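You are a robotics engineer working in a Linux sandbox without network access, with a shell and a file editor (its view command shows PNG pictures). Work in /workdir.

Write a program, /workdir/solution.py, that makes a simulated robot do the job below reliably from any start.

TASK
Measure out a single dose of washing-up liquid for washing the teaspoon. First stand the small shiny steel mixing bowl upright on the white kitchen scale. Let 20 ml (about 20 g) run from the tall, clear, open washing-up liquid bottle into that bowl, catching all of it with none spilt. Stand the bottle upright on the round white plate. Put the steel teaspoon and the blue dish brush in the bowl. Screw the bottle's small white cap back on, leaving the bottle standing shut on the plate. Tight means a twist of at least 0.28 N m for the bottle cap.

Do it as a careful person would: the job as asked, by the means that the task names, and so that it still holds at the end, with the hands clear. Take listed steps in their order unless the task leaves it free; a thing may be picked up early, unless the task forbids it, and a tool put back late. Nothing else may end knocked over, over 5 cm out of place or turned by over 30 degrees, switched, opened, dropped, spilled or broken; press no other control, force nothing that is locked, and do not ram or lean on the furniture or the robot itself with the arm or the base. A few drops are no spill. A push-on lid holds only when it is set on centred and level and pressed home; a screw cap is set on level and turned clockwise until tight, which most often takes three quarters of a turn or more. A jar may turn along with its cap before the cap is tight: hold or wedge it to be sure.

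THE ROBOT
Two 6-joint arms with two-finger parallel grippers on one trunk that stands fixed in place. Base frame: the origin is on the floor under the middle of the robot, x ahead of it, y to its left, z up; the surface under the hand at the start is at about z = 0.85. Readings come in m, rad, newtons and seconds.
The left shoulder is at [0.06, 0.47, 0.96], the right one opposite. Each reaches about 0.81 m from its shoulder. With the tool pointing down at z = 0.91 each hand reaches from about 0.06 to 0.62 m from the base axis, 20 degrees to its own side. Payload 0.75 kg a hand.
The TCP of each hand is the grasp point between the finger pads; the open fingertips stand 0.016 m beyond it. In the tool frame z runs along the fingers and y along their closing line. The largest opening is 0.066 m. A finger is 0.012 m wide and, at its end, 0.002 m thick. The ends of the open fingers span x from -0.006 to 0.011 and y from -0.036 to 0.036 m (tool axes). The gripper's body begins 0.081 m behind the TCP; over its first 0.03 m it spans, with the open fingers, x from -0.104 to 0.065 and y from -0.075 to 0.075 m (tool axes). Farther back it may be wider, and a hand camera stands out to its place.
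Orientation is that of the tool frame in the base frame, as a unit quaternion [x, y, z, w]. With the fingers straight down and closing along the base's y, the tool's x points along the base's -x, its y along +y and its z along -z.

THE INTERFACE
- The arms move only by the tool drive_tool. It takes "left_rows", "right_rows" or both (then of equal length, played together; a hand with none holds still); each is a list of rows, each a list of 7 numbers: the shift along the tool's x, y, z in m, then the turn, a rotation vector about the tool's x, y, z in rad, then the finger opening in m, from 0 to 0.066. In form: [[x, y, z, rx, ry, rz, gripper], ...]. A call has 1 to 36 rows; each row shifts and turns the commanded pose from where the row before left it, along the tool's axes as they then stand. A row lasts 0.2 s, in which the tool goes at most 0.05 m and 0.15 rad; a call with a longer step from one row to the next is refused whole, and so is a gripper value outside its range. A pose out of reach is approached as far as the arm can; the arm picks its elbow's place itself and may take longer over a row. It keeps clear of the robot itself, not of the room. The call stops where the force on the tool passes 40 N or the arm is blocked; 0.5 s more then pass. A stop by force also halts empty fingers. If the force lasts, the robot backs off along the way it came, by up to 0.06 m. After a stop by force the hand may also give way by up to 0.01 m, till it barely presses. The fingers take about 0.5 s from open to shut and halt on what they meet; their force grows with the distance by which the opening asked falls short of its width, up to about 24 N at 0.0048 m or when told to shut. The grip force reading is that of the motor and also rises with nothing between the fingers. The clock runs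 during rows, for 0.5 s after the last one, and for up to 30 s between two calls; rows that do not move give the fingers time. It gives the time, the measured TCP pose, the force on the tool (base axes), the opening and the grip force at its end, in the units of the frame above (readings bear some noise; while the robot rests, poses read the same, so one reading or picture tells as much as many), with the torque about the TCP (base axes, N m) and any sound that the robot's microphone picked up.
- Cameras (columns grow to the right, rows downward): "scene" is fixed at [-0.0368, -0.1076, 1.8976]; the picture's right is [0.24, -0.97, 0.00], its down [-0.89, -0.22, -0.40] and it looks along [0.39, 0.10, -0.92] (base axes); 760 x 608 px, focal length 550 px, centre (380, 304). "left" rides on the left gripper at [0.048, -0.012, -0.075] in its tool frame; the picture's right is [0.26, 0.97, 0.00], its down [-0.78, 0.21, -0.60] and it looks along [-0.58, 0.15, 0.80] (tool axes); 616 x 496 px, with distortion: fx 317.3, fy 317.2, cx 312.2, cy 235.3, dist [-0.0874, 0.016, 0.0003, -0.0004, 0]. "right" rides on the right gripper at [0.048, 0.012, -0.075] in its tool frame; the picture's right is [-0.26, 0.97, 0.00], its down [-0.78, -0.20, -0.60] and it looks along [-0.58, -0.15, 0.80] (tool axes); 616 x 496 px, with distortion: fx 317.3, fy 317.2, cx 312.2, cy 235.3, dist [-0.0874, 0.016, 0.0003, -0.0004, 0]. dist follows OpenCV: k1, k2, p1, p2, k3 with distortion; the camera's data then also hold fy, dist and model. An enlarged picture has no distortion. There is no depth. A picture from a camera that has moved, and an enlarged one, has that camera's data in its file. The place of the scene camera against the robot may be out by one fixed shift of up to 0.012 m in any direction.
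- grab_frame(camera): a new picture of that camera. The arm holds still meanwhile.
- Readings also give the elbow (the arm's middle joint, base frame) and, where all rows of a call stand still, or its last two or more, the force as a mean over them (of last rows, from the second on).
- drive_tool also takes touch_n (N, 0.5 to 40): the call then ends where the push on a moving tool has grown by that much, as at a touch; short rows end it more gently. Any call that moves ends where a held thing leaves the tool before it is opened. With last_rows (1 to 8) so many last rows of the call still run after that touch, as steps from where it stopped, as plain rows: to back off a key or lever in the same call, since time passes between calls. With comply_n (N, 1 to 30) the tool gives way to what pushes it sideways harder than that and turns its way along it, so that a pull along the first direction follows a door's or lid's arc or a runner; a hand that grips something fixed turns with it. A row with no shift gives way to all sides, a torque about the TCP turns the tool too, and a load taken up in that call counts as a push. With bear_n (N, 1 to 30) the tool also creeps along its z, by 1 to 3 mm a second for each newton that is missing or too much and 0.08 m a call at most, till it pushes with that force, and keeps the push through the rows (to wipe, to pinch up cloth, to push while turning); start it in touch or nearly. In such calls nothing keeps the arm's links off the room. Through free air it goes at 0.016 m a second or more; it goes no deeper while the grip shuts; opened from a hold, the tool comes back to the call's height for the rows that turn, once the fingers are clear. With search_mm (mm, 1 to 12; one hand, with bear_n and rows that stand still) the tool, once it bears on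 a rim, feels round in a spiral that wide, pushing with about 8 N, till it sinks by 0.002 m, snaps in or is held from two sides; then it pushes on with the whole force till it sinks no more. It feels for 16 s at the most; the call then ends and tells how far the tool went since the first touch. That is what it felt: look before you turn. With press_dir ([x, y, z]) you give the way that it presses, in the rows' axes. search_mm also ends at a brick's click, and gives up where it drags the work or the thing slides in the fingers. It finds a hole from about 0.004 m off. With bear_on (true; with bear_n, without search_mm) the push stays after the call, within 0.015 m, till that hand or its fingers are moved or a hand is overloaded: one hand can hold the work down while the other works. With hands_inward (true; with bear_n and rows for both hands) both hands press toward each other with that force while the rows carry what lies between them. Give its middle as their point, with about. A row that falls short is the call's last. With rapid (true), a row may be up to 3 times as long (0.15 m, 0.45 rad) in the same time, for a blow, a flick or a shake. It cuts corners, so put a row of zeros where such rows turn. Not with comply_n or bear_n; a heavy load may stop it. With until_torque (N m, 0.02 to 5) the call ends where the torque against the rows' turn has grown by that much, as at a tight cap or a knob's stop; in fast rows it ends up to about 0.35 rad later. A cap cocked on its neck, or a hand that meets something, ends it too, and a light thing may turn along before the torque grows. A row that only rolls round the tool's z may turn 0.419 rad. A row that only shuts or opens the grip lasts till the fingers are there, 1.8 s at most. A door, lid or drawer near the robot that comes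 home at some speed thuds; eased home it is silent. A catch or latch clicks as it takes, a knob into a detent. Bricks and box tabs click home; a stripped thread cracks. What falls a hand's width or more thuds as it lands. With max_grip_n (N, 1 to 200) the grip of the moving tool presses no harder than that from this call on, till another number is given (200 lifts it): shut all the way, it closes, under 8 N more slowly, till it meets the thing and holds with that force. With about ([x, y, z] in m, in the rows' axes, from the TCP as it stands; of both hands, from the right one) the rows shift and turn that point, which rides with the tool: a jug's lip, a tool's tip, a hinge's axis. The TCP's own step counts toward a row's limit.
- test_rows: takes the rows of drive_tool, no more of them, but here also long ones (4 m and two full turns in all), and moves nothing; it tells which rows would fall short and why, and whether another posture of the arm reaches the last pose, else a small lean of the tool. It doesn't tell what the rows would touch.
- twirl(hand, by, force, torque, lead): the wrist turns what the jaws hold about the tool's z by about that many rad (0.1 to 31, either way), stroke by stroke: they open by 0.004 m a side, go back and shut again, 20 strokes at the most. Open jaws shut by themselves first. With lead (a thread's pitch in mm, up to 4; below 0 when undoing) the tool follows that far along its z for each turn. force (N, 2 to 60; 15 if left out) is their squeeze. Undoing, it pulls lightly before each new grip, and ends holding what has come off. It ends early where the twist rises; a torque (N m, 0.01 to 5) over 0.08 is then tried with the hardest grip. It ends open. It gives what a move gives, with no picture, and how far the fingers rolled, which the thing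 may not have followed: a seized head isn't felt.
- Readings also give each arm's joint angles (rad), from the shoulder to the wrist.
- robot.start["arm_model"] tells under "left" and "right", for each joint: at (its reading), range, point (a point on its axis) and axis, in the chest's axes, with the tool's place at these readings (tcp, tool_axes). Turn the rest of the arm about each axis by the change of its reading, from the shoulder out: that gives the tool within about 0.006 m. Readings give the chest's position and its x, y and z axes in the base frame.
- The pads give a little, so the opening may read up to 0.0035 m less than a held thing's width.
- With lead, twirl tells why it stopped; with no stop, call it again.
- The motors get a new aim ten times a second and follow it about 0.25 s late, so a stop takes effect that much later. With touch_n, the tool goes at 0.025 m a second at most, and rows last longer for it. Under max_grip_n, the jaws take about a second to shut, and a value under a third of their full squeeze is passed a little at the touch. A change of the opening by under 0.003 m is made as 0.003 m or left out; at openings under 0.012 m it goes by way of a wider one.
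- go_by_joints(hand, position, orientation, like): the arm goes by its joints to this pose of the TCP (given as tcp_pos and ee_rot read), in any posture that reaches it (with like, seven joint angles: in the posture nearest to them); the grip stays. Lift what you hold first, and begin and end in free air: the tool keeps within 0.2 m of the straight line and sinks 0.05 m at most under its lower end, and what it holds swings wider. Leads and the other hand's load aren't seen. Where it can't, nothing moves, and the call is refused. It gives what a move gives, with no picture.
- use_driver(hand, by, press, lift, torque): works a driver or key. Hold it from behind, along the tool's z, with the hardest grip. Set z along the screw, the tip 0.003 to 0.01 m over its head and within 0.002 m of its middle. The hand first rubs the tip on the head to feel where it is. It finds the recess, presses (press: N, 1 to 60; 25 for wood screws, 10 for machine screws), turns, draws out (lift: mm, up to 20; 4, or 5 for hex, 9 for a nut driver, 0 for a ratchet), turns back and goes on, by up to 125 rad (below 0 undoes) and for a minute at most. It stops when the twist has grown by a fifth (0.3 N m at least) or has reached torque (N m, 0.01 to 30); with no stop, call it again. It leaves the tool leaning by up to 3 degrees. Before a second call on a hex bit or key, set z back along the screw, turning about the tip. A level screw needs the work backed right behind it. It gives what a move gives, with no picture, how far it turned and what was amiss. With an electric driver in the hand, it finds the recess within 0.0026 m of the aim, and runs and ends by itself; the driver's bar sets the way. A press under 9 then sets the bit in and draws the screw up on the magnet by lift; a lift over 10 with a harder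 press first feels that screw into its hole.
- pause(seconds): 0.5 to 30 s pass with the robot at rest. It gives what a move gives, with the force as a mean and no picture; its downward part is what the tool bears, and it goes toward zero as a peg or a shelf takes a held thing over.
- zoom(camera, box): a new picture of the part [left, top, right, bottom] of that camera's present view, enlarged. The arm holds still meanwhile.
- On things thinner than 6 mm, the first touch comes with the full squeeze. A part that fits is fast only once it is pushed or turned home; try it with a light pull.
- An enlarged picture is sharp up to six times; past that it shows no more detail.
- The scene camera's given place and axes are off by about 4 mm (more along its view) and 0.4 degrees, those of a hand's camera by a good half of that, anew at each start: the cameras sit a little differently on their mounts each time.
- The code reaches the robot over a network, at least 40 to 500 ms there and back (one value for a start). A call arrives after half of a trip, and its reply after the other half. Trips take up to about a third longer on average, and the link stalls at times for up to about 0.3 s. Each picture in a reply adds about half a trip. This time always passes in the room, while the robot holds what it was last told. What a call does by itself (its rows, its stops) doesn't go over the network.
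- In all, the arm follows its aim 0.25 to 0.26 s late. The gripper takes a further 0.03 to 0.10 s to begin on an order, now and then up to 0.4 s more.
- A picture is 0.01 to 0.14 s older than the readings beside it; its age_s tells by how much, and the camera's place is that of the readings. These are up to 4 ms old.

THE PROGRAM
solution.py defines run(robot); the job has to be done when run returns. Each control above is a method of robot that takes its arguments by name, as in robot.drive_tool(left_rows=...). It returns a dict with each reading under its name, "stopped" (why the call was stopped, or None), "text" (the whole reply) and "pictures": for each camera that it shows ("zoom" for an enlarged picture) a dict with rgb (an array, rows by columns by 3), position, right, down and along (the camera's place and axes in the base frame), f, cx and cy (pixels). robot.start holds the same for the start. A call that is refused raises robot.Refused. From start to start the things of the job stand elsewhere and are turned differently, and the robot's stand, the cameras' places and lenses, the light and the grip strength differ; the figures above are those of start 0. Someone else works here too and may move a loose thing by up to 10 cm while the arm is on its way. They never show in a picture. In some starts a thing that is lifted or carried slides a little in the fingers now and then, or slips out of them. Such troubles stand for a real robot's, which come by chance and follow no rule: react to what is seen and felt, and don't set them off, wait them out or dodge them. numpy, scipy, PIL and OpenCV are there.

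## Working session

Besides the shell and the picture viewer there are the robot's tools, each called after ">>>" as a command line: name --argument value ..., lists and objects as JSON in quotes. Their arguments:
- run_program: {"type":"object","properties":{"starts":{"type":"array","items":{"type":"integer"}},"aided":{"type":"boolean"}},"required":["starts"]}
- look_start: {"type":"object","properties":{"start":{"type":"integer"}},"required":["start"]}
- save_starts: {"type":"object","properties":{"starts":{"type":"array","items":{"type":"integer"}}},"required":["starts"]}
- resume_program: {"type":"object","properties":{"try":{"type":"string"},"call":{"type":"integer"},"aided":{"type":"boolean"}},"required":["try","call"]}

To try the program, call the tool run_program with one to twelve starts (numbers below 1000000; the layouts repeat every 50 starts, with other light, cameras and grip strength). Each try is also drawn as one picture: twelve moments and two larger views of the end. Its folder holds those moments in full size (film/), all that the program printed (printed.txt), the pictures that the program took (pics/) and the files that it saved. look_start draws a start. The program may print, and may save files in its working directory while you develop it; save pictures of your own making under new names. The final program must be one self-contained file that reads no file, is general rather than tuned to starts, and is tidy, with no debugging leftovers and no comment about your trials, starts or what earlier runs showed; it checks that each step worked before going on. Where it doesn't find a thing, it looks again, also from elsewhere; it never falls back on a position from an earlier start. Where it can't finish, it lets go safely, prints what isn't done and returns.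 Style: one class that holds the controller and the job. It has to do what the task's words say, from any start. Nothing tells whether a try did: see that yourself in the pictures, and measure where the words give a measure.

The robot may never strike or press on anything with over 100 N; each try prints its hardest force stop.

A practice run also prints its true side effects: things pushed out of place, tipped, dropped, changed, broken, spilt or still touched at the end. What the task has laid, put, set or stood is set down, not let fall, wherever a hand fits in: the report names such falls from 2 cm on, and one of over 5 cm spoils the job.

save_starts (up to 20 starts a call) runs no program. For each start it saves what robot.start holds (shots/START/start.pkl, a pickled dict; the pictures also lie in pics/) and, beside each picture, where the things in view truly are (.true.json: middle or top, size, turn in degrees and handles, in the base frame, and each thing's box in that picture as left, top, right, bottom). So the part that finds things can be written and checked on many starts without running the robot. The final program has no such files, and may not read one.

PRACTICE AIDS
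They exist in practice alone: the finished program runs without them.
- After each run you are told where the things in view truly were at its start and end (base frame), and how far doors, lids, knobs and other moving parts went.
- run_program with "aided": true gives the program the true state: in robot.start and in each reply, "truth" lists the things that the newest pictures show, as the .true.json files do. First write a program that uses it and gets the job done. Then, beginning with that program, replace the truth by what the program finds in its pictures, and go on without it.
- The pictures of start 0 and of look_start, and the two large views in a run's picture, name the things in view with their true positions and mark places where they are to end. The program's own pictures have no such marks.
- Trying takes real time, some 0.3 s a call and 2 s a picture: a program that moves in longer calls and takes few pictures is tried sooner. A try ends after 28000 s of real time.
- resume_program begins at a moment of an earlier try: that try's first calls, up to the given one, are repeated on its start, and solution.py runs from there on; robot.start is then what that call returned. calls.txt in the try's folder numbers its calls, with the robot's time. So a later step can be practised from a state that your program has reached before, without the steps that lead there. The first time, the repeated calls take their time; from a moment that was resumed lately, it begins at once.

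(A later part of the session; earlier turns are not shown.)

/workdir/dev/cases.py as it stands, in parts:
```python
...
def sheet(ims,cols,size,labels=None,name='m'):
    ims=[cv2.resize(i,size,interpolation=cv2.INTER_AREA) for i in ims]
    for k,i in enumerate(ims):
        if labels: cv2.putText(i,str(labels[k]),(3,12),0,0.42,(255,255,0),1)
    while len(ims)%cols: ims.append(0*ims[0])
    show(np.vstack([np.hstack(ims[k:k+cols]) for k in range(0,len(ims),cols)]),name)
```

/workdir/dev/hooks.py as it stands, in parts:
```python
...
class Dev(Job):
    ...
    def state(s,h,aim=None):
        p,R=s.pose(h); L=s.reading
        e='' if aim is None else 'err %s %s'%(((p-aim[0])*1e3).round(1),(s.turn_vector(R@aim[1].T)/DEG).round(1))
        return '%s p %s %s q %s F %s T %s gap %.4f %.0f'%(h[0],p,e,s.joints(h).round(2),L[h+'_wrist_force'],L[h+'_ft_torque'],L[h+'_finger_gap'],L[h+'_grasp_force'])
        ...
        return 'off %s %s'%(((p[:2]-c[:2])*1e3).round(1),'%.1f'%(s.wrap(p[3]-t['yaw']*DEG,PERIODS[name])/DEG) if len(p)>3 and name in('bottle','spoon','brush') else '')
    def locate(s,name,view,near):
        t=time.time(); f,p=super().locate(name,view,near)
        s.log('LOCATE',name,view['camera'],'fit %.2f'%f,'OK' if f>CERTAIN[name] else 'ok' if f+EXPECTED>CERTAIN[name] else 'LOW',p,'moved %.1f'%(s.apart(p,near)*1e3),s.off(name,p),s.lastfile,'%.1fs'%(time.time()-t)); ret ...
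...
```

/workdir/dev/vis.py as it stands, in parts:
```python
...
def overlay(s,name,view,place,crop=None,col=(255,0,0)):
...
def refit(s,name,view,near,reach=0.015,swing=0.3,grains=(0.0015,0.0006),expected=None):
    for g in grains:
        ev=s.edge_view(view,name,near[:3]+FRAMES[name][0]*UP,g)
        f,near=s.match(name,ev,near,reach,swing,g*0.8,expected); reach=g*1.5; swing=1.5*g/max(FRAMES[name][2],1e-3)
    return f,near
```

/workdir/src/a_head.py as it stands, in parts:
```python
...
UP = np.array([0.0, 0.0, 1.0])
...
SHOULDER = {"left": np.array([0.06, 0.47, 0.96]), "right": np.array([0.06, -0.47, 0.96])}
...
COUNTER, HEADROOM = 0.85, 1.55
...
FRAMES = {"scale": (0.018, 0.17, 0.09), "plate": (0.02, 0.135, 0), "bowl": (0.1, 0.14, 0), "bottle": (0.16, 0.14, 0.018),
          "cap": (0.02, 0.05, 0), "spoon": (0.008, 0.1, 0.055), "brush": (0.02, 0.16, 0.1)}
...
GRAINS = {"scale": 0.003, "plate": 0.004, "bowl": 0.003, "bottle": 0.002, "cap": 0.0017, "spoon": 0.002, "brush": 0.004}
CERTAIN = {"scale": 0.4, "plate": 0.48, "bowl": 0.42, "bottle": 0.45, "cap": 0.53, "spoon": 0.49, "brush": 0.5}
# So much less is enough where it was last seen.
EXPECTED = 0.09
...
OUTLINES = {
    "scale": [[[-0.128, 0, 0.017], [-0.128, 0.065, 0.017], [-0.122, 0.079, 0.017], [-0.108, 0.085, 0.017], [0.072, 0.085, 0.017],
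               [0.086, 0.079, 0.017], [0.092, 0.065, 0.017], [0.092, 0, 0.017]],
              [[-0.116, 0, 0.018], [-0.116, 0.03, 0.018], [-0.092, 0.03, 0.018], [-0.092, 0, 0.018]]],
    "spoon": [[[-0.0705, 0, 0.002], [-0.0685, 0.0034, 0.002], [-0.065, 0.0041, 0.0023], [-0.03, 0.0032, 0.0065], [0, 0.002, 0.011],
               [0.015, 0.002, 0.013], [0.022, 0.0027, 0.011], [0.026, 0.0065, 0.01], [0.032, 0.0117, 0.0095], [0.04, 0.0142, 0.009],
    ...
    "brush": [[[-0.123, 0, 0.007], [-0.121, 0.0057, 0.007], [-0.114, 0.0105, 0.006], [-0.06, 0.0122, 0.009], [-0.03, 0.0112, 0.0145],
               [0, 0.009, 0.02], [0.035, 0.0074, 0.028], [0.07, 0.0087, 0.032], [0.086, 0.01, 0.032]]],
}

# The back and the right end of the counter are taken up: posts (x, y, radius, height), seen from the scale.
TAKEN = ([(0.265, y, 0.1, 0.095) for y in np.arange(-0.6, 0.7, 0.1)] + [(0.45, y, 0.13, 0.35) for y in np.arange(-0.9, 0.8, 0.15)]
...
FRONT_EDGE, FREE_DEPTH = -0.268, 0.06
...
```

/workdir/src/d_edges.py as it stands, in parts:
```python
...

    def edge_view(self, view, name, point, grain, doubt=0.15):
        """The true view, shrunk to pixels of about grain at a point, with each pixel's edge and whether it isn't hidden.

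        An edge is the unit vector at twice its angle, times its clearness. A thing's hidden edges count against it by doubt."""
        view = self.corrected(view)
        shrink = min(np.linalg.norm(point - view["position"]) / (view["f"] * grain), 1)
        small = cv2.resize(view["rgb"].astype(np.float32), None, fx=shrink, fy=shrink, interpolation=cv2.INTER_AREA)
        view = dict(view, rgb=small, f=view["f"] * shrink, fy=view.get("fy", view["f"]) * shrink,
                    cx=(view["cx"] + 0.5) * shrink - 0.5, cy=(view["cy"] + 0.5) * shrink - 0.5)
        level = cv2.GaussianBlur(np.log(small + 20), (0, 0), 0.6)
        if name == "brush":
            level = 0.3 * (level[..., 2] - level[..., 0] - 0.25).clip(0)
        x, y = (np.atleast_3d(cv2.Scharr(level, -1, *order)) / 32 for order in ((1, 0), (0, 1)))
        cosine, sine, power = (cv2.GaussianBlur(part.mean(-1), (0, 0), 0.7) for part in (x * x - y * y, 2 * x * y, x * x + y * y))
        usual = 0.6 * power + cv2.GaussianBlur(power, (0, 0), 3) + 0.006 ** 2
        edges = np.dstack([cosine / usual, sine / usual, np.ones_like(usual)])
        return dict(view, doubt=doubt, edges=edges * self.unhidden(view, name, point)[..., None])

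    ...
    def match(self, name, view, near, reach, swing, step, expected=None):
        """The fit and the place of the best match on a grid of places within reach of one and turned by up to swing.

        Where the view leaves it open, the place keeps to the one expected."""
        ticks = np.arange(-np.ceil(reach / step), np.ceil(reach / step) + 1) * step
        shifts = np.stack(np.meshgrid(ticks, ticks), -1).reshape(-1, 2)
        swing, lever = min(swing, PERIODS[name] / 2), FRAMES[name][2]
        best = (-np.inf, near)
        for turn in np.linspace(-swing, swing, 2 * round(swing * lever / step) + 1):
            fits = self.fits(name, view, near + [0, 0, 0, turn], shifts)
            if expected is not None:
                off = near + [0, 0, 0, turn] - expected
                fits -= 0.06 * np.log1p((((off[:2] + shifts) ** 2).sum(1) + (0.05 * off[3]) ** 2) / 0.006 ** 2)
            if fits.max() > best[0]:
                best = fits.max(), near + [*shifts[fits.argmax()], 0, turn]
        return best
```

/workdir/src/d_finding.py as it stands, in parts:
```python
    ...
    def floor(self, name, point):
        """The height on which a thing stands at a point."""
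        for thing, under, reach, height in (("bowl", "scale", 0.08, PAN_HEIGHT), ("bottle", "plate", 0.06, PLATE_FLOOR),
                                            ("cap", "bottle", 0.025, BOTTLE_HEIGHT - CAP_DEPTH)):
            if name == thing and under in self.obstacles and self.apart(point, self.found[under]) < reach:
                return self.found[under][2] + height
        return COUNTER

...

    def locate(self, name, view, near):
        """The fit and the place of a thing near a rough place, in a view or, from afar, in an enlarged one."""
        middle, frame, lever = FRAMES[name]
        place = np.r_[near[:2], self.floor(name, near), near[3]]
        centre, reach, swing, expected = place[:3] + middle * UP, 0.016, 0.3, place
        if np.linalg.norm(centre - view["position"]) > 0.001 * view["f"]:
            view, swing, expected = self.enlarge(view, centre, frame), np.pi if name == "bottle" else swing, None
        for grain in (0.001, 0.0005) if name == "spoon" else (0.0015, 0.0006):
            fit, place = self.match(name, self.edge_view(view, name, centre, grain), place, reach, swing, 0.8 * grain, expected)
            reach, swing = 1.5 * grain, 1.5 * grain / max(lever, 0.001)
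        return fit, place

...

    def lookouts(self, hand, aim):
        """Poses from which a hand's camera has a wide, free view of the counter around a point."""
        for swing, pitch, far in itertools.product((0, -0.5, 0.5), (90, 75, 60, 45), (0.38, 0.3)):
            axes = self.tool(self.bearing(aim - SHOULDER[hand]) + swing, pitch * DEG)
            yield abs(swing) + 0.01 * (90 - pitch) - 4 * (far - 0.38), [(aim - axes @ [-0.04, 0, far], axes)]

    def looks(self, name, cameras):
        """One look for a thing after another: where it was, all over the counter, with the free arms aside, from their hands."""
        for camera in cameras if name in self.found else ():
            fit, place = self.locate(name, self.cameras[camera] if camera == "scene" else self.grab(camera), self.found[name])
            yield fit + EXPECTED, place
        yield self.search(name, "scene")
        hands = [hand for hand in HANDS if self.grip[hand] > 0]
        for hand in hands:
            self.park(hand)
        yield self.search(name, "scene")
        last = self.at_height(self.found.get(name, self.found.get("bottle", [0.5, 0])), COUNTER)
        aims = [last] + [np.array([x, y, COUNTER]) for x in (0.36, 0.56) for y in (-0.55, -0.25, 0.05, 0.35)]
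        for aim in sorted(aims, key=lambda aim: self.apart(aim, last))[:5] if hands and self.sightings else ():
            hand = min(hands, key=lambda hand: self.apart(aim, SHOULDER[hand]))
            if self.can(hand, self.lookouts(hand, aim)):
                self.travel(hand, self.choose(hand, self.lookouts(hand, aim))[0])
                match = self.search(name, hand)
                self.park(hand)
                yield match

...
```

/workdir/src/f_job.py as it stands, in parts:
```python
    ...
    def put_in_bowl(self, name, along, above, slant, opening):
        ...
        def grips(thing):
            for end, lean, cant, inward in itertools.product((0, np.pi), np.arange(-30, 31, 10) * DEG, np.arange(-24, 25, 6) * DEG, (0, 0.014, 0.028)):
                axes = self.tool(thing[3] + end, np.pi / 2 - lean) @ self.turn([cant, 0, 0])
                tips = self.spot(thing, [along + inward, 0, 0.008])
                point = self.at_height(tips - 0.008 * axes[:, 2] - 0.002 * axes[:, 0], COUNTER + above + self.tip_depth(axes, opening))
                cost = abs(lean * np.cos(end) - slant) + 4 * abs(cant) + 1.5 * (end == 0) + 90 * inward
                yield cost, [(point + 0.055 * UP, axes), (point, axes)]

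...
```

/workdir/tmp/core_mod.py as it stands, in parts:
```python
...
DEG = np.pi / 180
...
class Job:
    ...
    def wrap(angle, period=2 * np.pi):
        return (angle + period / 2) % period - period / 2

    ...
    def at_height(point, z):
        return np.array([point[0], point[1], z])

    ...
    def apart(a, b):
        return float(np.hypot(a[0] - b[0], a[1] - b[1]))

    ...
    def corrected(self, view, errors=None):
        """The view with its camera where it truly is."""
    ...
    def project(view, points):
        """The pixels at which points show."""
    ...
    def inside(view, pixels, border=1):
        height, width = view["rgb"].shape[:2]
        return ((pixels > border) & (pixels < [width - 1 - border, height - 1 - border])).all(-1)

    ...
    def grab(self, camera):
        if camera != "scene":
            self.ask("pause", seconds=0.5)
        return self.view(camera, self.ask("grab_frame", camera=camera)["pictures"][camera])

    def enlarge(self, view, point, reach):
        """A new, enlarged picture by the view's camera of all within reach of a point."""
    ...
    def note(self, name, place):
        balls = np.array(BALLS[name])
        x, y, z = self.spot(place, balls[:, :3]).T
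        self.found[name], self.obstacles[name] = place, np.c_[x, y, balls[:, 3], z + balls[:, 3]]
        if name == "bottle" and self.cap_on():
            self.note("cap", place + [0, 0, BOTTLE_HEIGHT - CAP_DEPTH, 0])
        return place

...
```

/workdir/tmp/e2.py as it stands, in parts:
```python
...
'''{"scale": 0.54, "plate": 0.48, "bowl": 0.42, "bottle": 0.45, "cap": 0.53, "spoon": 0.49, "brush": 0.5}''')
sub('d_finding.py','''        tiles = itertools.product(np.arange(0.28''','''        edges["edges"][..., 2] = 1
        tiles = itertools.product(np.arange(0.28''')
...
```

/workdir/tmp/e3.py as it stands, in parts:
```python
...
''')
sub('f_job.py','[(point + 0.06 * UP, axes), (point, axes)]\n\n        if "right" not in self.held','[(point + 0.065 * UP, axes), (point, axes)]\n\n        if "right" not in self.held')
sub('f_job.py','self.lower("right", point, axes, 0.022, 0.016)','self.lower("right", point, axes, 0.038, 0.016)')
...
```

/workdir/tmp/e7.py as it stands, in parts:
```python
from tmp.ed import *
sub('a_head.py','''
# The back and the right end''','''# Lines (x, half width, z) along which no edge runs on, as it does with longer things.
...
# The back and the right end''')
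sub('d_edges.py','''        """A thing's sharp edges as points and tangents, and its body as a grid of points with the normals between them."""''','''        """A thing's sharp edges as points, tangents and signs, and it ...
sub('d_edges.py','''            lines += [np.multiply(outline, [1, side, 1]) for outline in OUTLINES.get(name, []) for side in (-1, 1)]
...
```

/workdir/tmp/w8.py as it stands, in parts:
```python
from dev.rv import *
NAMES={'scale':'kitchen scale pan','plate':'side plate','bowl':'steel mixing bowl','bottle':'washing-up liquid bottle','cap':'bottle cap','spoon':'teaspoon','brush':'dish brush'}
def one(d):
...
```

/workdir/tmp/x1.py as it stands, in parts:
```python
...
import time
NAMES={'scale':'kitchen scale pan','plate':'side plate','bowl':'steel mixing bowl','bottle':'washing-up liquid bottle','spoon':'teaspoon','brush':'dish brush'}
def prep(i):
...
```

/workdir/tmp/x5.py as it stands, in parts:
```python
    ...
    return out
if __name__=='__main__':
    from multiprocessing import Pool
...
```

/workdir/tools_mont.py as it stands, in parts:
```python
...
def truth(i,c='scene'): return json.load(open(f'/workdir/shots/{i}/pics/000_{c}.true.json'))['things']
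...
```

```bash
cd /workdir && cat > tmp/e8.py <<'EOF'
from tmp.ed import *
cut('d_finding.py','    def locate(self, name, view, near):','    def lookouts(self, hand, aim):','''    def locate(self, name, view, near, doubt=0.15):
        """The fit and the place of a thing near a rough place, in a view or, from afar, in an enlarged one."""
        middle, frame, lever = FRAMES[name]
        place = np.r_[near[:2], self.floor(name, near), near[3]]
        centre, reach, swing, expected = place[:3] + middle * UP, 0.016, 0.3, place
        if np.linalg.norm(centre - view["position"]) > 0.001 * view["f"]:
            view, swing, expected = self.enlarge(view, centre, frame), np.pi if name == "bottle" else swing, None
        for grain in (0.001, 0.0005) if name == "spoon" else (0.0015, 0.0006):
            edges = self.edge_view(view, name, centre, grain, doubt)
            fit, place = self.match(name, edges, place, reach, swing, 0.8 * grain, expected)
            reach, swing = 1.5 * grain, 1.5 * grain / max(lever, 0.001)
        return fit, place

    def search(self, name, camera):
        """The fit and the place of the best match for a thing anywhere on the counter, in a new picture.

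        The back of the counter is cluttered, so the likely places at its front are looked at first."""
        view, swing = self.grab(camera), 0.1 if name == "scale" else np.pi
        edges = self.edge_view(view, name, np.array([0.48, view["position"][1], COUNTER + FRAMES[name][0]]), GRAINS[name], 1)
        front = self.found["scale"][0] + FRONT_EDGE if "scale" in self.found else 0.3
        tiles = itertools.product(front + np.arange(0.033, 0.42, 0.066), np.arange(-0.69, 0.56, 0.066))
        likely = [self.match(name, edges, np.array([*tile, COUNTER, 0]), 0.033, swing, 1.5 * GRAINS[name])
                  for tile in tiles if camera == "scene" or self.apart(tile, view["position"]) < 0.45]
        best = (-np.inf, None)
        for _, place in sorted(likely, key=lambda match: 0.25 * match[1][0] - match[0])[:7]:
            match = self.locate(name, view, place, 0.5 if name in ("spoon", "bottle") else 0.15)
            best = max(best, match, key=lambda match: match[0])
            if best[0] > CERTAIN[name] + 0.08:
                break
        return best

''')
sub('d_finding.py','''        yield self.search(name, "scene")
        last = self.at_height(self.found.get(name, self.found.get("bottle", [0.5, 0])), COUNTER)
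        aims = [last] + [np.array([x, y, COUNTER]) for x in (0.36, 0.56) for y in (-0.55, -0.25, 0.05, 0.35)]
        for aim in sorted(aims, key=lambda aim: self.apart(aim, last))[:5] if hands and self.sightings else ():
            hand = min(hands, key=lambda hand: self.apart(aim, SHOULDER[hand]))
''','''        fit, guess = self.search(name, "scene")
        yield fit, guess
        last = self.found.get(name, self.found.get("bottle", guess))[:2]
        aims = sorted(itertools.product((0.36, 0.56), (-0.55, -0.25, 0.05, 0.35)), key=lambda aim: self.apart(aim, last))
        for aim in [guess] * int(fit + EXPECTED > CERTAIN[name]) + [last] + aims[:4] if hands and self.sightings else ():
            aim = self.at_height(aim, COUNTER)
            hand = min(hands, key=lambda hand: self.apart(aim, SHOULDER[hand]))
''')
sub('d_edges.py','def edge_view(self, view, name, point, grain, doubt=0.15):','def edge_view(self, view, name, point, grain, doubt=0.15):')
sub('d_edges.py','''        for turn in np.linspace(-swing, swing, 2 * round(swing * lever / step) + 1):
            fits = self.fits(name, view, near + [0, 0, 0, turn], shifts)
''','''        shapes = (name, "upturned spoon") if name == "spoon" and name in self.taken_at else (name,)
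        for shape, turn in itertools.product(shapes, np.linspace(-swing, swing, 2 * round(swing * lever / step) + 1)):
            fits = self.fits(shape, view, near + [0, 0, 0, turn], shifts)
''')
sub('a_head.py','''               [0, 0.009, 0.02], [0.035, 0.0074, 0.028], [0.07, 0.0087, 0.032], [0.086, 0.01, 0.032]]],
}
''','''               [0, 0.009, 0.02], [0.035, 0.0074, 0.028], [0.07, 0.0087, 0.032], [0.086, 0.01, 0.032]]],
}
OUTLINES["upturned spoon"] = [[[x, y, 0.0145 - z - 0.065 * x] for x, y, z in OUTLINES["spoon"][0]]]
''')
sub('a_head.py','"bottle": 0.45, "cap": 0.53, "spoon": 0.49','"bottle": 0.46, "cap": 0.53, "spoon": 0.46')
EOF
./py tmp/e8.py; sed -i 's/def locate(s,name,view,near):/def locate(s,name,view,near,*a):/; s/super().locate(name,view,near)/super().locate(name,view,near,*a)/' dev/hooks.py
./py -c "
from dev.off import *
print(np.round(OUTLINES['upturned spoon'],4))"; ls runs/023_start21/v3[0-4]*; grep -n "LOCATE spoon\|SEARCH" runs/023_start21/log.txt | sed -n '20,80p' | cut -c1-160
```

```text
[[[-0.0705  0.      0.0171]
  [-0.0685  0.0034  0.017 ]
  [-0.065   0.0041  0.0164]
  [-0.03    0.0032  0.01  ]
  [ 0.      0.002   0.0035]
  [ 0.015   0.002   0.0005]
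  [ 0.022   0.0027  0.0021]
  [ 0.026   0.0065  0.0028]
  [ 0.032   0.0117  0.0029]
  [ 0.04    0.0142  0.0029]
  [ 0.047   0.0144  0.0024]
  [ 0.056   0.0126  0.0019]
  [ 0.064   0.0084  0.0003]
  [ 0.068   0.004   0.0001]
  [ 0.069   0.      0.    ]]]
runs/023_start21/v300_left.pkl
runs/023_start21/v301_left.pkl
runs/023_start21/v303_left.pkl
runs/023_start21/v305_scene.pkl
runs/023_start21/v306_scene.pkl
runs/023_start21/v307_scene.pkl
runs/023_start21/v308_scene.pkl
runs/023_start21/v309_scene.pkl
runs/023_start21/v310_scene.pkl
runs/023_start21/v311_scene.pkl
runs/023_start21/v312_scene.pkl
runs/023_start21/v313_scene.pkl
runs/023_start21/v314_scene.pkl
runs/023_start21/v315_scene.pkl
runs/023_start21/v316_scene.pkl
runs/023_start21/v317_scene.pkl
runs/023_start21/v320_right.pkl
runs/023_start21/v321_right.pkl
runs/023_start21/v322_right.pkl
runs/023_start21/v323_right.pkl
runs/023_start21/v324_right.pkl
runs/023_start21/v325_right.pkl
runs/023_start21/v327_scene.pkl
runs/023_start21/v330_left.pkl
runs/023_start21/v331_left.pkl
runs/023_start21/v333_left.pkl
runs/023_start21/v335_scene.pkl
runs/023_start21/v336_scene.pkl
runs/023_start21/v337_scene.pkl
runs/023_start21/v338_scene.pkl
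runs/023_start21/v339_scene.pkl
runs/023_start21/v340_scene.pkl
runs/023_start21/v341_scene.pkl
runs/023_start21/v342_scene.pkl
runs/023_start21/v343_scene.pkl
runs/023_start21/v344_scene.pkl
runs/023_start21/v345_scene.pkl
runs/023_start21/v346_scene.pkl
runs/023_start21/v347_scene.pkl
313:[305 473.3 r1115] SEARCH spoon scene
314:[307 473.3 r1125] LOCATE spoon scene fit 0.28 LOW [0.6024 0.4928 0.85   1.6717] moved 14.6 off [160.4 632.8] 169.8 v307_scene.pkl 4.9s
315:[308 473.3 r1126] LOCATE spoon scene fit 0.30 LOW [0.595  0.4922 0.85   1.5565] moved 3.4 off [153.  632.2] 163.2 v308_scene.pkl 1.1s
316:[309 473.3 r1127] LOCATE spoon scene fit 0.38 LOW [ 0.2948 -0.681   0.85   -1.567 ] moved 3.2 off [-147.2 -541. ] -15.8 v309_scene.pkl 1.0s
317:[310 473.3 r1128] LOCATE spoon scene fit 0.33 LOW [ 0.6744 -0.0978  0.85   -1.7002] moved 1.8 off [232.4  42.2] -23.4 v310_scene.pkl 1.1s
318:[311 473.3 r1129] LOCATE spoon scene fit 0.27 LOW [ 0.6706 -0.472   0.85    1.68  ] moved 3.6 off [ 228.6 -332. ] 170.3 v311_scene.pkl 0.9s
319:[311 473.3 r1129] SEARCH spoon scene
320:[313 473.3 r1139] LOCATE spoon scene fit 0.28 LOW [0.602  0.4924 0.85   1.6717] moved 15.1 off [160.  632.4] 169.8 v313_scene.pkl 5.0s
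321:[314 473.3 r1140] LOCATE spoon scene fit 0.31 LOW [0.5978 0.4926 0.85   1.5497] moved 2.5 off [155.8 632.6] 162.8 v314_scene.pkl 1.1s
322:[315 473.3 r1141] LOCATE spoon scene fit 0.38 LOW [ 0.2948 -0.6806  0.85   -1.567 ] moved 3.2 off [-147.2 -540.6] -15.8 v315_scene.pkl 0.9s
323:[316 473.3 r1142] LOCATE spoon scene fit 0.24 LOW [ 0.679  -0.4716  0.85    1.5582] moved 12.0 off [ 237.  -331.6] 163.3 v316_scene.pkl 1.2s
324:[317 473.3 r1143] LOCATE spoon scene fit 0.32 LOW [ 0.6744 -0.0978  0.85   -1.7002] moved 1.8 off [232.4  42.2] -23.4 v317_scene.pkl 1.0s
328:[318 491.3 r1151] SEARCH spoon right
329:[321 492.4 r1163] LOCATE spoon right fit 0.31 LOW [0.3042 0.5238 0.85   2.0169] moved 13.6 off [-137.8  663.8] -170.4 v321_right.pkl 5.4s
330:[322 492.4 r1164] LOCATE spoon right fit 0.32 LOW [0.3896 0.2934 0.85   2.0845] moved 10.7 off [-52.4 433.4] -166.6 v322_right.pkl 0.9s
331:[323 492.4 r1165] LOCATE spoon right fit 0.55 OK [ 0.6728 -0.413   0.85   -1.703 ] moved 11.9 off [ 230.8 -273. ] -23.6 v323_right.pkl 1.2s
332:[324 492.4 r1166] LOCATE spoon right fit 0.44 ok [ 0.294  -0.058   0.85   -1.5746] moved 7.2 off [-148.   82.] -16.2 v324_right.pkl 0.8s
333:[325 492.4 r1167] LOCATE spoon right fit 0.34 LOW [0.3878 0.2976 0.85   2.0807] moved 13.7 off [-54.2 437.6] -166.8 v325_right.pkl 1.1s
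365:[335 521.3 r1198] LOCATE spoon scene fit 0.22 LOW [ 0.6796 -0.4062  0.85   -1.5677] moved 9.6 off [ 237.6 -266.2] -15.8 v335_scene.pkl 0.8s
366:[335 521.3 r1198] SEARCH spoon scene
367:[337 521.3 r1210] LOCATE spoon scene fit 0.30 LOW [0.6008 0.4922 0.85   1.6785] moved 17.6 off [158.8 632.2] 170.2 v337_scene.pkl 5.6s
368:[338 521.3 r1211] LOCATE spoon scene fit 0.31 LOW [0.595  0.4938 0.85   1.5565] moved 2.3 off [153.  633.8] 163.2 v338_scene.pkl 1.0s
369:[339 521.3 r1212] LOCATE spoon scene fit 0.37 LOW [ 0.2948 -0.6806  0.85   -1.567 ] moved 3.2 off [-147.2 -540.6] -15.8 v339_scene.pkl 1.2s
370:[340 521.3 r1213] LOCATE spoon scene fit 0.28 LOW [ 0.6714 -0.4724  0.85    1.68  ] moved 4.4 off [ 229.4 -332.4] 170.3 v340_scene.pkl 1.3s
371:[341 521.3 r1214] LOCATE spoon scene fit 0.32 LOW [ 0.2904 -0.5756  0.85   -1.6324] moved 9.7 off [-151.6 -435.6] -19.5 v341_scene.pkl 1.0s
372:[341 521.3 r1214] SEARCH spoon scene
373:[343 521.3 r1222] LOCATE spoon scene fit 0.27 LOW [0.6012 0.4924 0.85   1.6581] moved 15.8 off [159.2 632.4] 169.0 v343_scene.pkl 4.1s
374:[344 521.3 r1223] LOCATE spoon scene fit 0.30 LOW [0.5954 0.4922 0.85   1.5565] moved 3.2 off [153.4 632.2] 163.2 v344_scene.pkl 0.9s
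375:[345 521.3 r1224] LOCATE spoon scene fit 0.37 LOW [ 0.2948 -0.681   0.85   -1.567 ] moved 3.2 off [-147.2 -541. ] -15.8 v345_scene.pkl 1.1s
376:[346 521.3 r1225] LOCATE spoon scene fit 0.24 LOW [ 0.679  -0.472   0.85    1.5582] moved 12.0 off [ 237. -332.] 163.3 v346_scene.pkl 1.0s
377:[347 521.3 r1227] LOCATE spoon scene fit 0.34 LOW [ 0.6744 -0.0978  0.85   -1.7002] moved 1.8 off [232.4  42.2] -23.4 v347_scene.pkl 1.1s
381:[348 535.5 r1232] SEARCH spoon right
382:[351 536.5 r1240] LOCATE spoon right fit 0.11 LOW [0.6088 0.022  0.85   2.2253] moved 16.5 off [166.8 162. ] -158.5 v351_right.pkl 4.3s
383:[352 536.5 r1241] LOCATE spoon right fit 0.33 LOW [ 0.7144 -0.2786  0.85    1.7476] moved 6.8 off [ 272.4 -138.6] 174.1 v352_right.pkl 0.9s
384:[353 536.5 r1242] LOCATE spoon right fit 0.32 LOW [ 0.721  -0.4602  0.85    1.6785] moved 6.8 off [ 279.  -320.2] 170.2 v353_right.pkl 1.3s
385:[354 536.5 r1243] LOCATE spoon right fit 0.35 LOW [ 0.6976 -0.0994  0.85    1.6431] moved 16.7 off [255.6  40.6] 168.1 v354_right.pkl 0.8s
386:[355 536.5 r1244] LOCATE spoon right fit 0.32 LOW [ 0.716  -0.0912  0.85    1.6785] moved 20.5 off [274.   48.8] 170.2 v355_right.pkl 1.0s
391:[357 547.3 r1255] SEARCH spoon right
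392:[360 548.4 r1265] LOCATE spoon right fit 0.33 LOW [ 0.7204 -0.3542  0.85    1.6687] moved 17.4 off [ 278.4 -214.2] 169.6 v360_right.pkl 5.3s
393:[361 548.4 r1267] LOCATE spoon right fit 0.45 ok [ 0.6982 -0.1654  0.85    1.6446] moved 10.9 off [256.2 -25.4] 168.2 v361_right.pkl 1.6s
394:[362 548.4 r1268] LOCATE spoon right fit 0.16 LOW [ 0.6236 -0.1182  0.85    2.4485] moved 23.3 off [181.6  21.8] -145.7 v362_right.pkl 1.5s
395:[363 548.4 r1270] LOCATE spoon right fit 0.31 LOW [ 0.6722 -0.472   0.85    1.7017] moved 5.2 off [ 230.2 -332. ] 171.5 v363_right.pkl 1.1s
396:[364 548.4 r1271] LOCATE spoon right fit 0.44 ok [ 0.7138 -0.1172  0.85    1.7177] moved 12.2 off [271.8  22.8] 172.4 v364_right.pkl 1.6s
401:[366 560.4 r1283] SEARCH spoon right
402:[369 561.5 r1298] LOCATE spoon right fit 0.26 LOW [ 0.734  -0.707   0.85    0.9493] moved 16.5 off [ 292. -567.] 128.4 v369_right.pkl 8.1s
403:[370 561.5 r1299] LOCATE spoon right fit 0.37 LOW [ 0.7136 -0.1576  0.85    1.7333] moved 6.6 off [271.6 -17.6] 173.3 v370_right.pkl 1.7s
404:[371 561.5 r1300] LOCATE spoon right fit 0.27 LOW [ 0.669  -0.4722  0.85    1.7589] moved 3.4 off [ 227.  -332.2] 174.8 v371_right.pkl 1.0s
405:[372 561.5 r1302] LOCATE spoon right fit 0.30 LOW [ 0.7158 -0.3508  0.85    1.7431] moved 13.1 off [ 273.8 -210.8] 173.9 v372_right.pkl 1.7s
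406:[373 561.5 r1303] LOCATE spoon right fit 0.26 LOW [ 0.6922 -0.5112  0.85   -1.7565] moved 14.8 off [ 250.2 -371.2] -26.6 v373_right.pkl 1.3s
411:[375 574.1 r1316] SEARCH spoon right
412:[378 575.2 r1328] LOCATE spoon right fit 0.51 OK [ 0.6722 -0.1574  0.85    1.6971] moved 19.2 off [230.2 -17.4] 171.2 v378_right.pkl 6.1s
413:[379 575.2 r1329] LOCATE spoon right fit 0.37 LOW [ 0.6632 -0.2258  0.85    1.7128] moved 17.0 off [221.2 -85.8] 172.1 v379_right.pkl 1.7s
414:[380 575.2 r1331] LOCATE spoon right fit 0.37 LOW [ 0.2428 -0.548   0.85    1.5633] moved 4.8 off [-199.2 -408. ] 163.6 v380_right.pkl 1.8s
415:[381 575.2 r1332] LOCATE spoon right fit 0.36 LOW [ 0.282  -0.4674  0.85    1.5701] moved 10.9 off [-160.  -327.4] 164.0 v381_right.pkl 1.3s
416:[382 575.2 r1334] LOCATE spoon right fit 0.53 OK [ 0.712  -0.1228  0.85    1.7169] moved 20.6 off [270.   17.2] 172.4 v382_right.pkl 1.8s
```

```bash
cd /workdir && cat > tmp/x6.py <<'EOF'
from dev.rv import *
d='runs/023_start21/'; ims=[];lab=[]
for f in sorted(glob.glob(d+'v3[0-9][0-9]_*.pkl')):
    s,v=state(f); t=s.D['truth'].get('teaspoon')
    if not t or s.apart(t['centre'],[0.442,-0.14])>0.01: continue
    s.taken_at={'spoon':0}; s.obstacles.pop('spoon',None)
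    near=np.r_[t['centre'][0]+0.008,t['centre'][1]+0.004,COUNTER,t['yaw']*DEG]; cv=s.corrected(v)
    px=s.project(cv,near[:3])
    if not s.inside(cv,px,40): continue
    res=np.linalg.norm(near[:3]-cv['position'])/v['f']; out=[]
    for ta in ({},{'spoon':0}):
        s.taken_at=ta; best=max((refit(s,'spoon',v,near+[0,0,0,k],grains=(max(res,0.001),max(res,0.0005))) for k in(0,np.pi)),key=lambda m:m[0]); out.append(best)
    print(f[-14:],'res %.4f'%res,[(round(float(a),2),p.round(3)) for a,p in out])
    if len(ims)<8: ims.append(overlay(s,'upturned spoon',v,out[1][1],360)); lab.append(f[-14:])
sheet(ims,4,(360,360),lab)
EOF
./py tmp/x6.py
```

```text
/v300_left.pkl res 0.0014 [(0.0, array([ 0.432, -0.154,  0.85 , -1.63 ])), (0.0, array([ 0.432, -0.154,  0.85 , -1.63 ]))]
v305_scene.pkl res 0.0003 [(0.38, array([ 0.452, -0.138,  0.85 , -1.37 ])), (0.54, array([ 0.452, -0.138,  0.85 , -1.298]))]
v306_scene.pkl res 0.0017 [(0.38, array([ 0.451, -0.137,  0.85 , -1.342])), (0.41, array([ 0.453, -0.137,  0.85 , -1.314]))]
v312_scene.pkl res 0.0017 [(0.36, array([ 0.45 , -0.135,  0.85 , -1.364])), (0.42, array([ 0.453, -0.137,  0.85 , -1.314]))]
v320_right.pkl res 0.0014 [(0.47, array([ 0.448, -0.132,  0.85 , -1.554])), (0.47, array([ 0.448, -0.132,  0.85 , -1.554]))]
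/v330_left.pkl res 0.0014 [(0.0, array([ 0.432, -0.154,  0.85 , -1.63 ])), (0.0, array([ 0.432, -0.154,  0.85 , -1.63 ]))]
v336_scene.pkl res 0.0017 [(0.36, array([ 0.45 , -0.135,  0.85 , -1.364])), (0.41, array([ 0.453, -0.137,  0.85 , -1.314]))]
v342_scene.pkl res 0.0017 [(0.36, array([ 0.45 , -0.135,  0.85 , -1.364])), (0.41, array([ 0.453, -0.137,  0.85 , -1.314]))]
```

View /workdir/tmp/m.png

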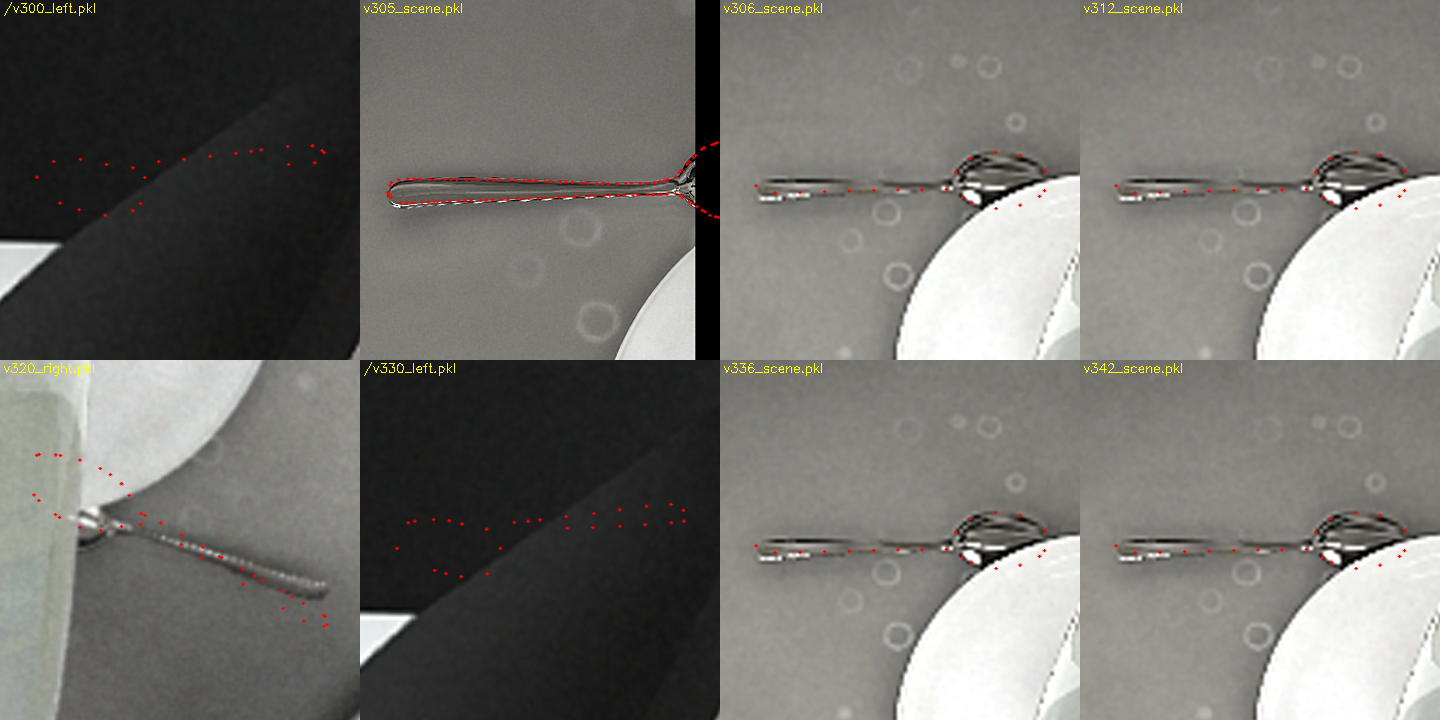

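```bash
cd /workdir && cat > tmp/x7.py <<'EOF'
from dev.rv import *
import time
NAMES={'scale':'kitchen scale pan','bowl':'steel mixing bowl','plate':'side plate','bottle':'washing-up liquid bottle','brush':'dish brush','spoon':'teaspoon','cap':'bottle cap'}
def one(i):
    s=job(i); T={t['name']:t for t in truth(i)}; W={}; out=[]
    for n,m in NAMES.items():
        if m in T: t=T[m]; W[n]=np.r_[(t.get('centre') or t['top'])[:2],COUNTER,0 if n in('scale','plate','bowl','cap') else t['yaw']*DEG]
    W['cap']=W['scale']+[0,-0.3,0,0]
    s.grab=lambda c: s.cameras['scene']
    for n in NAMES:
        if n not in W: continue
        C=[]
        def loc(name,view,place,doubt): C.append(place); return 0,place
        s.locate=loc; t=time.time(); s.search(n,'scene'); t=time.time()-t
        ok=[s.apart(p,W[n])<0.03 and (n not in('spoon','brush') or abs(s.wrap(p[3]-W[n][3]))<0.3) for p in C]
        k=ok.index(True) if any(ok) else 'X'
        if k!=0: out.append('%s:%s'%(n,k))
        if i==0: out.append('%s %.1fs'%(n,t))
        s.note(n,W[n])
    return i,out
if __name__=='__main__':
    from multiprocessing import Pool
    with Pool(2) as p:
        for i,o in p.imap(one,list(range(40))+list(range(50,90))):
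            if o: print(i,*o,end=' | ',flush=True)
EOF
time timeout 1500 ./py tmp/x7.py
```

```text
0 scale 0.4s bowl 0.1s plate 0.1s bottle 2.2s brush 4.8s spoon 6.7s cap 0.1s | 4 brush:1 | 6 brush:2 | 11 bottle:1 | 36 spoon:1 | 53 bottle:1 | 67 cap:X | 79 brush:1 | 81 bottle:2 | 
Still running in the background as job /tmp/bash_jobs.1000/48ea853bc87d (pid 10608).
```

```bash
cd /workdir && cat /tmp/bash_jobs.1000/48ea853bc87d/stdout | tail -3; echo; timeout 280 ./py dev/mock.py > tmp/mock_a.txt; cat > tmp/e9.py <<'EOF'
from tmp.ed import *
sub('f_job.py','''            for end, lean, cant, inward in itertools.product((0, np.pi), np.arange(-30, 31, 10) * DEG, np.arange(-24, 25, 6) * DEG, (0, 0.014, 0.028)):
''','''            leans, cants = np.arange(-40, 41, 10) * DEG, np.arange(-24, 25, 6) * DEG
            for end, lean, cant, inward in itertools.product((0, np.pi), leans, cants, (0, 0.014, 0.028)):
''')
EOF
./py tmp/e9.py; timeout 280 ./py dev/mock.py > tmp/mock_b.txt; grep -c FAIL tmp/mock_a.txt tmp/mock_b.txt; diff <(sed 's/^\(..\).*rows [ 0-9]* /\1 /' tmp/mock_a.txt | grep -o '^..\|spoon([^)]*)\|spoon+[^b]*\|brush[^ ]* z[0-9]* r[0-9]*' | tr '\n' ' ' | sed 's/ \([ 0-9][0-9]\) /\n\1 /g') <(sed 's/^\(..\).*rows [ 0-9]* /\1 /' tmp/mock_b.txt| grep -o '^..\|spoon([^)]*)\|spoon+[^b]*\|brush[^ ]* z[0-9]* r[0-9]*' | tr '\n' ' ' | sed 's/ \([ 0-9][0-9]\) /\n\1 /g') | cut -c1-150
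```

```text
0 scale 0.4s bowl 0.1s plate 0.1s bottle 2.2s brush 4.8s spoon 6.7s cap 0.1s | 4 brush:1 | 6 brush:2 | 11 bottle:1 | 36 spoon:1 | 53 bottle:1 | 67 cap:X | 79 brush:1 | 81 bottle:2 | 88 cap:X | 89 brush:1 | 
tmp/mock_a.txt:0
tmp/mock_b.txt:0
2c2
<  1 spoon(c1.7 r19 0s) spoon+13mm z56 r11  brush+6mm z86 r13
---
>  1 spoon(c1.6 r18 0s) spoon+5mm z50 r11  brush+6mm z86 r15
4c4
<  3 spoon(c1.0 r19 0s) spoon+3mm z38 r11  brush+0mm z81 r24
---
>  3 spoon(c1.2 r18 0s) spoon+5mm z44 r11  brush+0mm z81 r24
19c19
< 18 spoon(c2.7 r3 0s) spoon+12mm z74 r14  brush+4mm z84 r12
---
> 18 spoon(c2.9 r3 0s) spoon+19mm z84 r16  brush+5mm z86 r13
33c33
< 32 spoon+2mm z40 r17  brush+0mm z80 r22
---
> 32 spoon+4mm z47 r20  brush+0mm z80 r22
```

```bash
cd /workdir && sed -i 's/np.arange(-40, 41, 10) \* DEG, np.arange(-24, 25, 6)/np.arange(-30, 31, 10) * DEG, np.arange(-24, 25, 6)/' src/f_job.py && ./mk.sh x8 && ./py -c "import ast;ast.parse(open('solution.py').read())" && cp -r src tmp/src_024 && cat mk.sh
```

```text
1733 solution.py
#!/bin/bash
cd /workdir; cat src/[a-y]_*.py > tmp/core.py
if [ -n "$1" ]; then cat tmp/core.py dev/hooks.py dev/$1.py > solution.py; else cat tmp/core.py src/z_run.py > solution.py; fi
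python3 -m py_compile solution.py && wc -l solution.py
```

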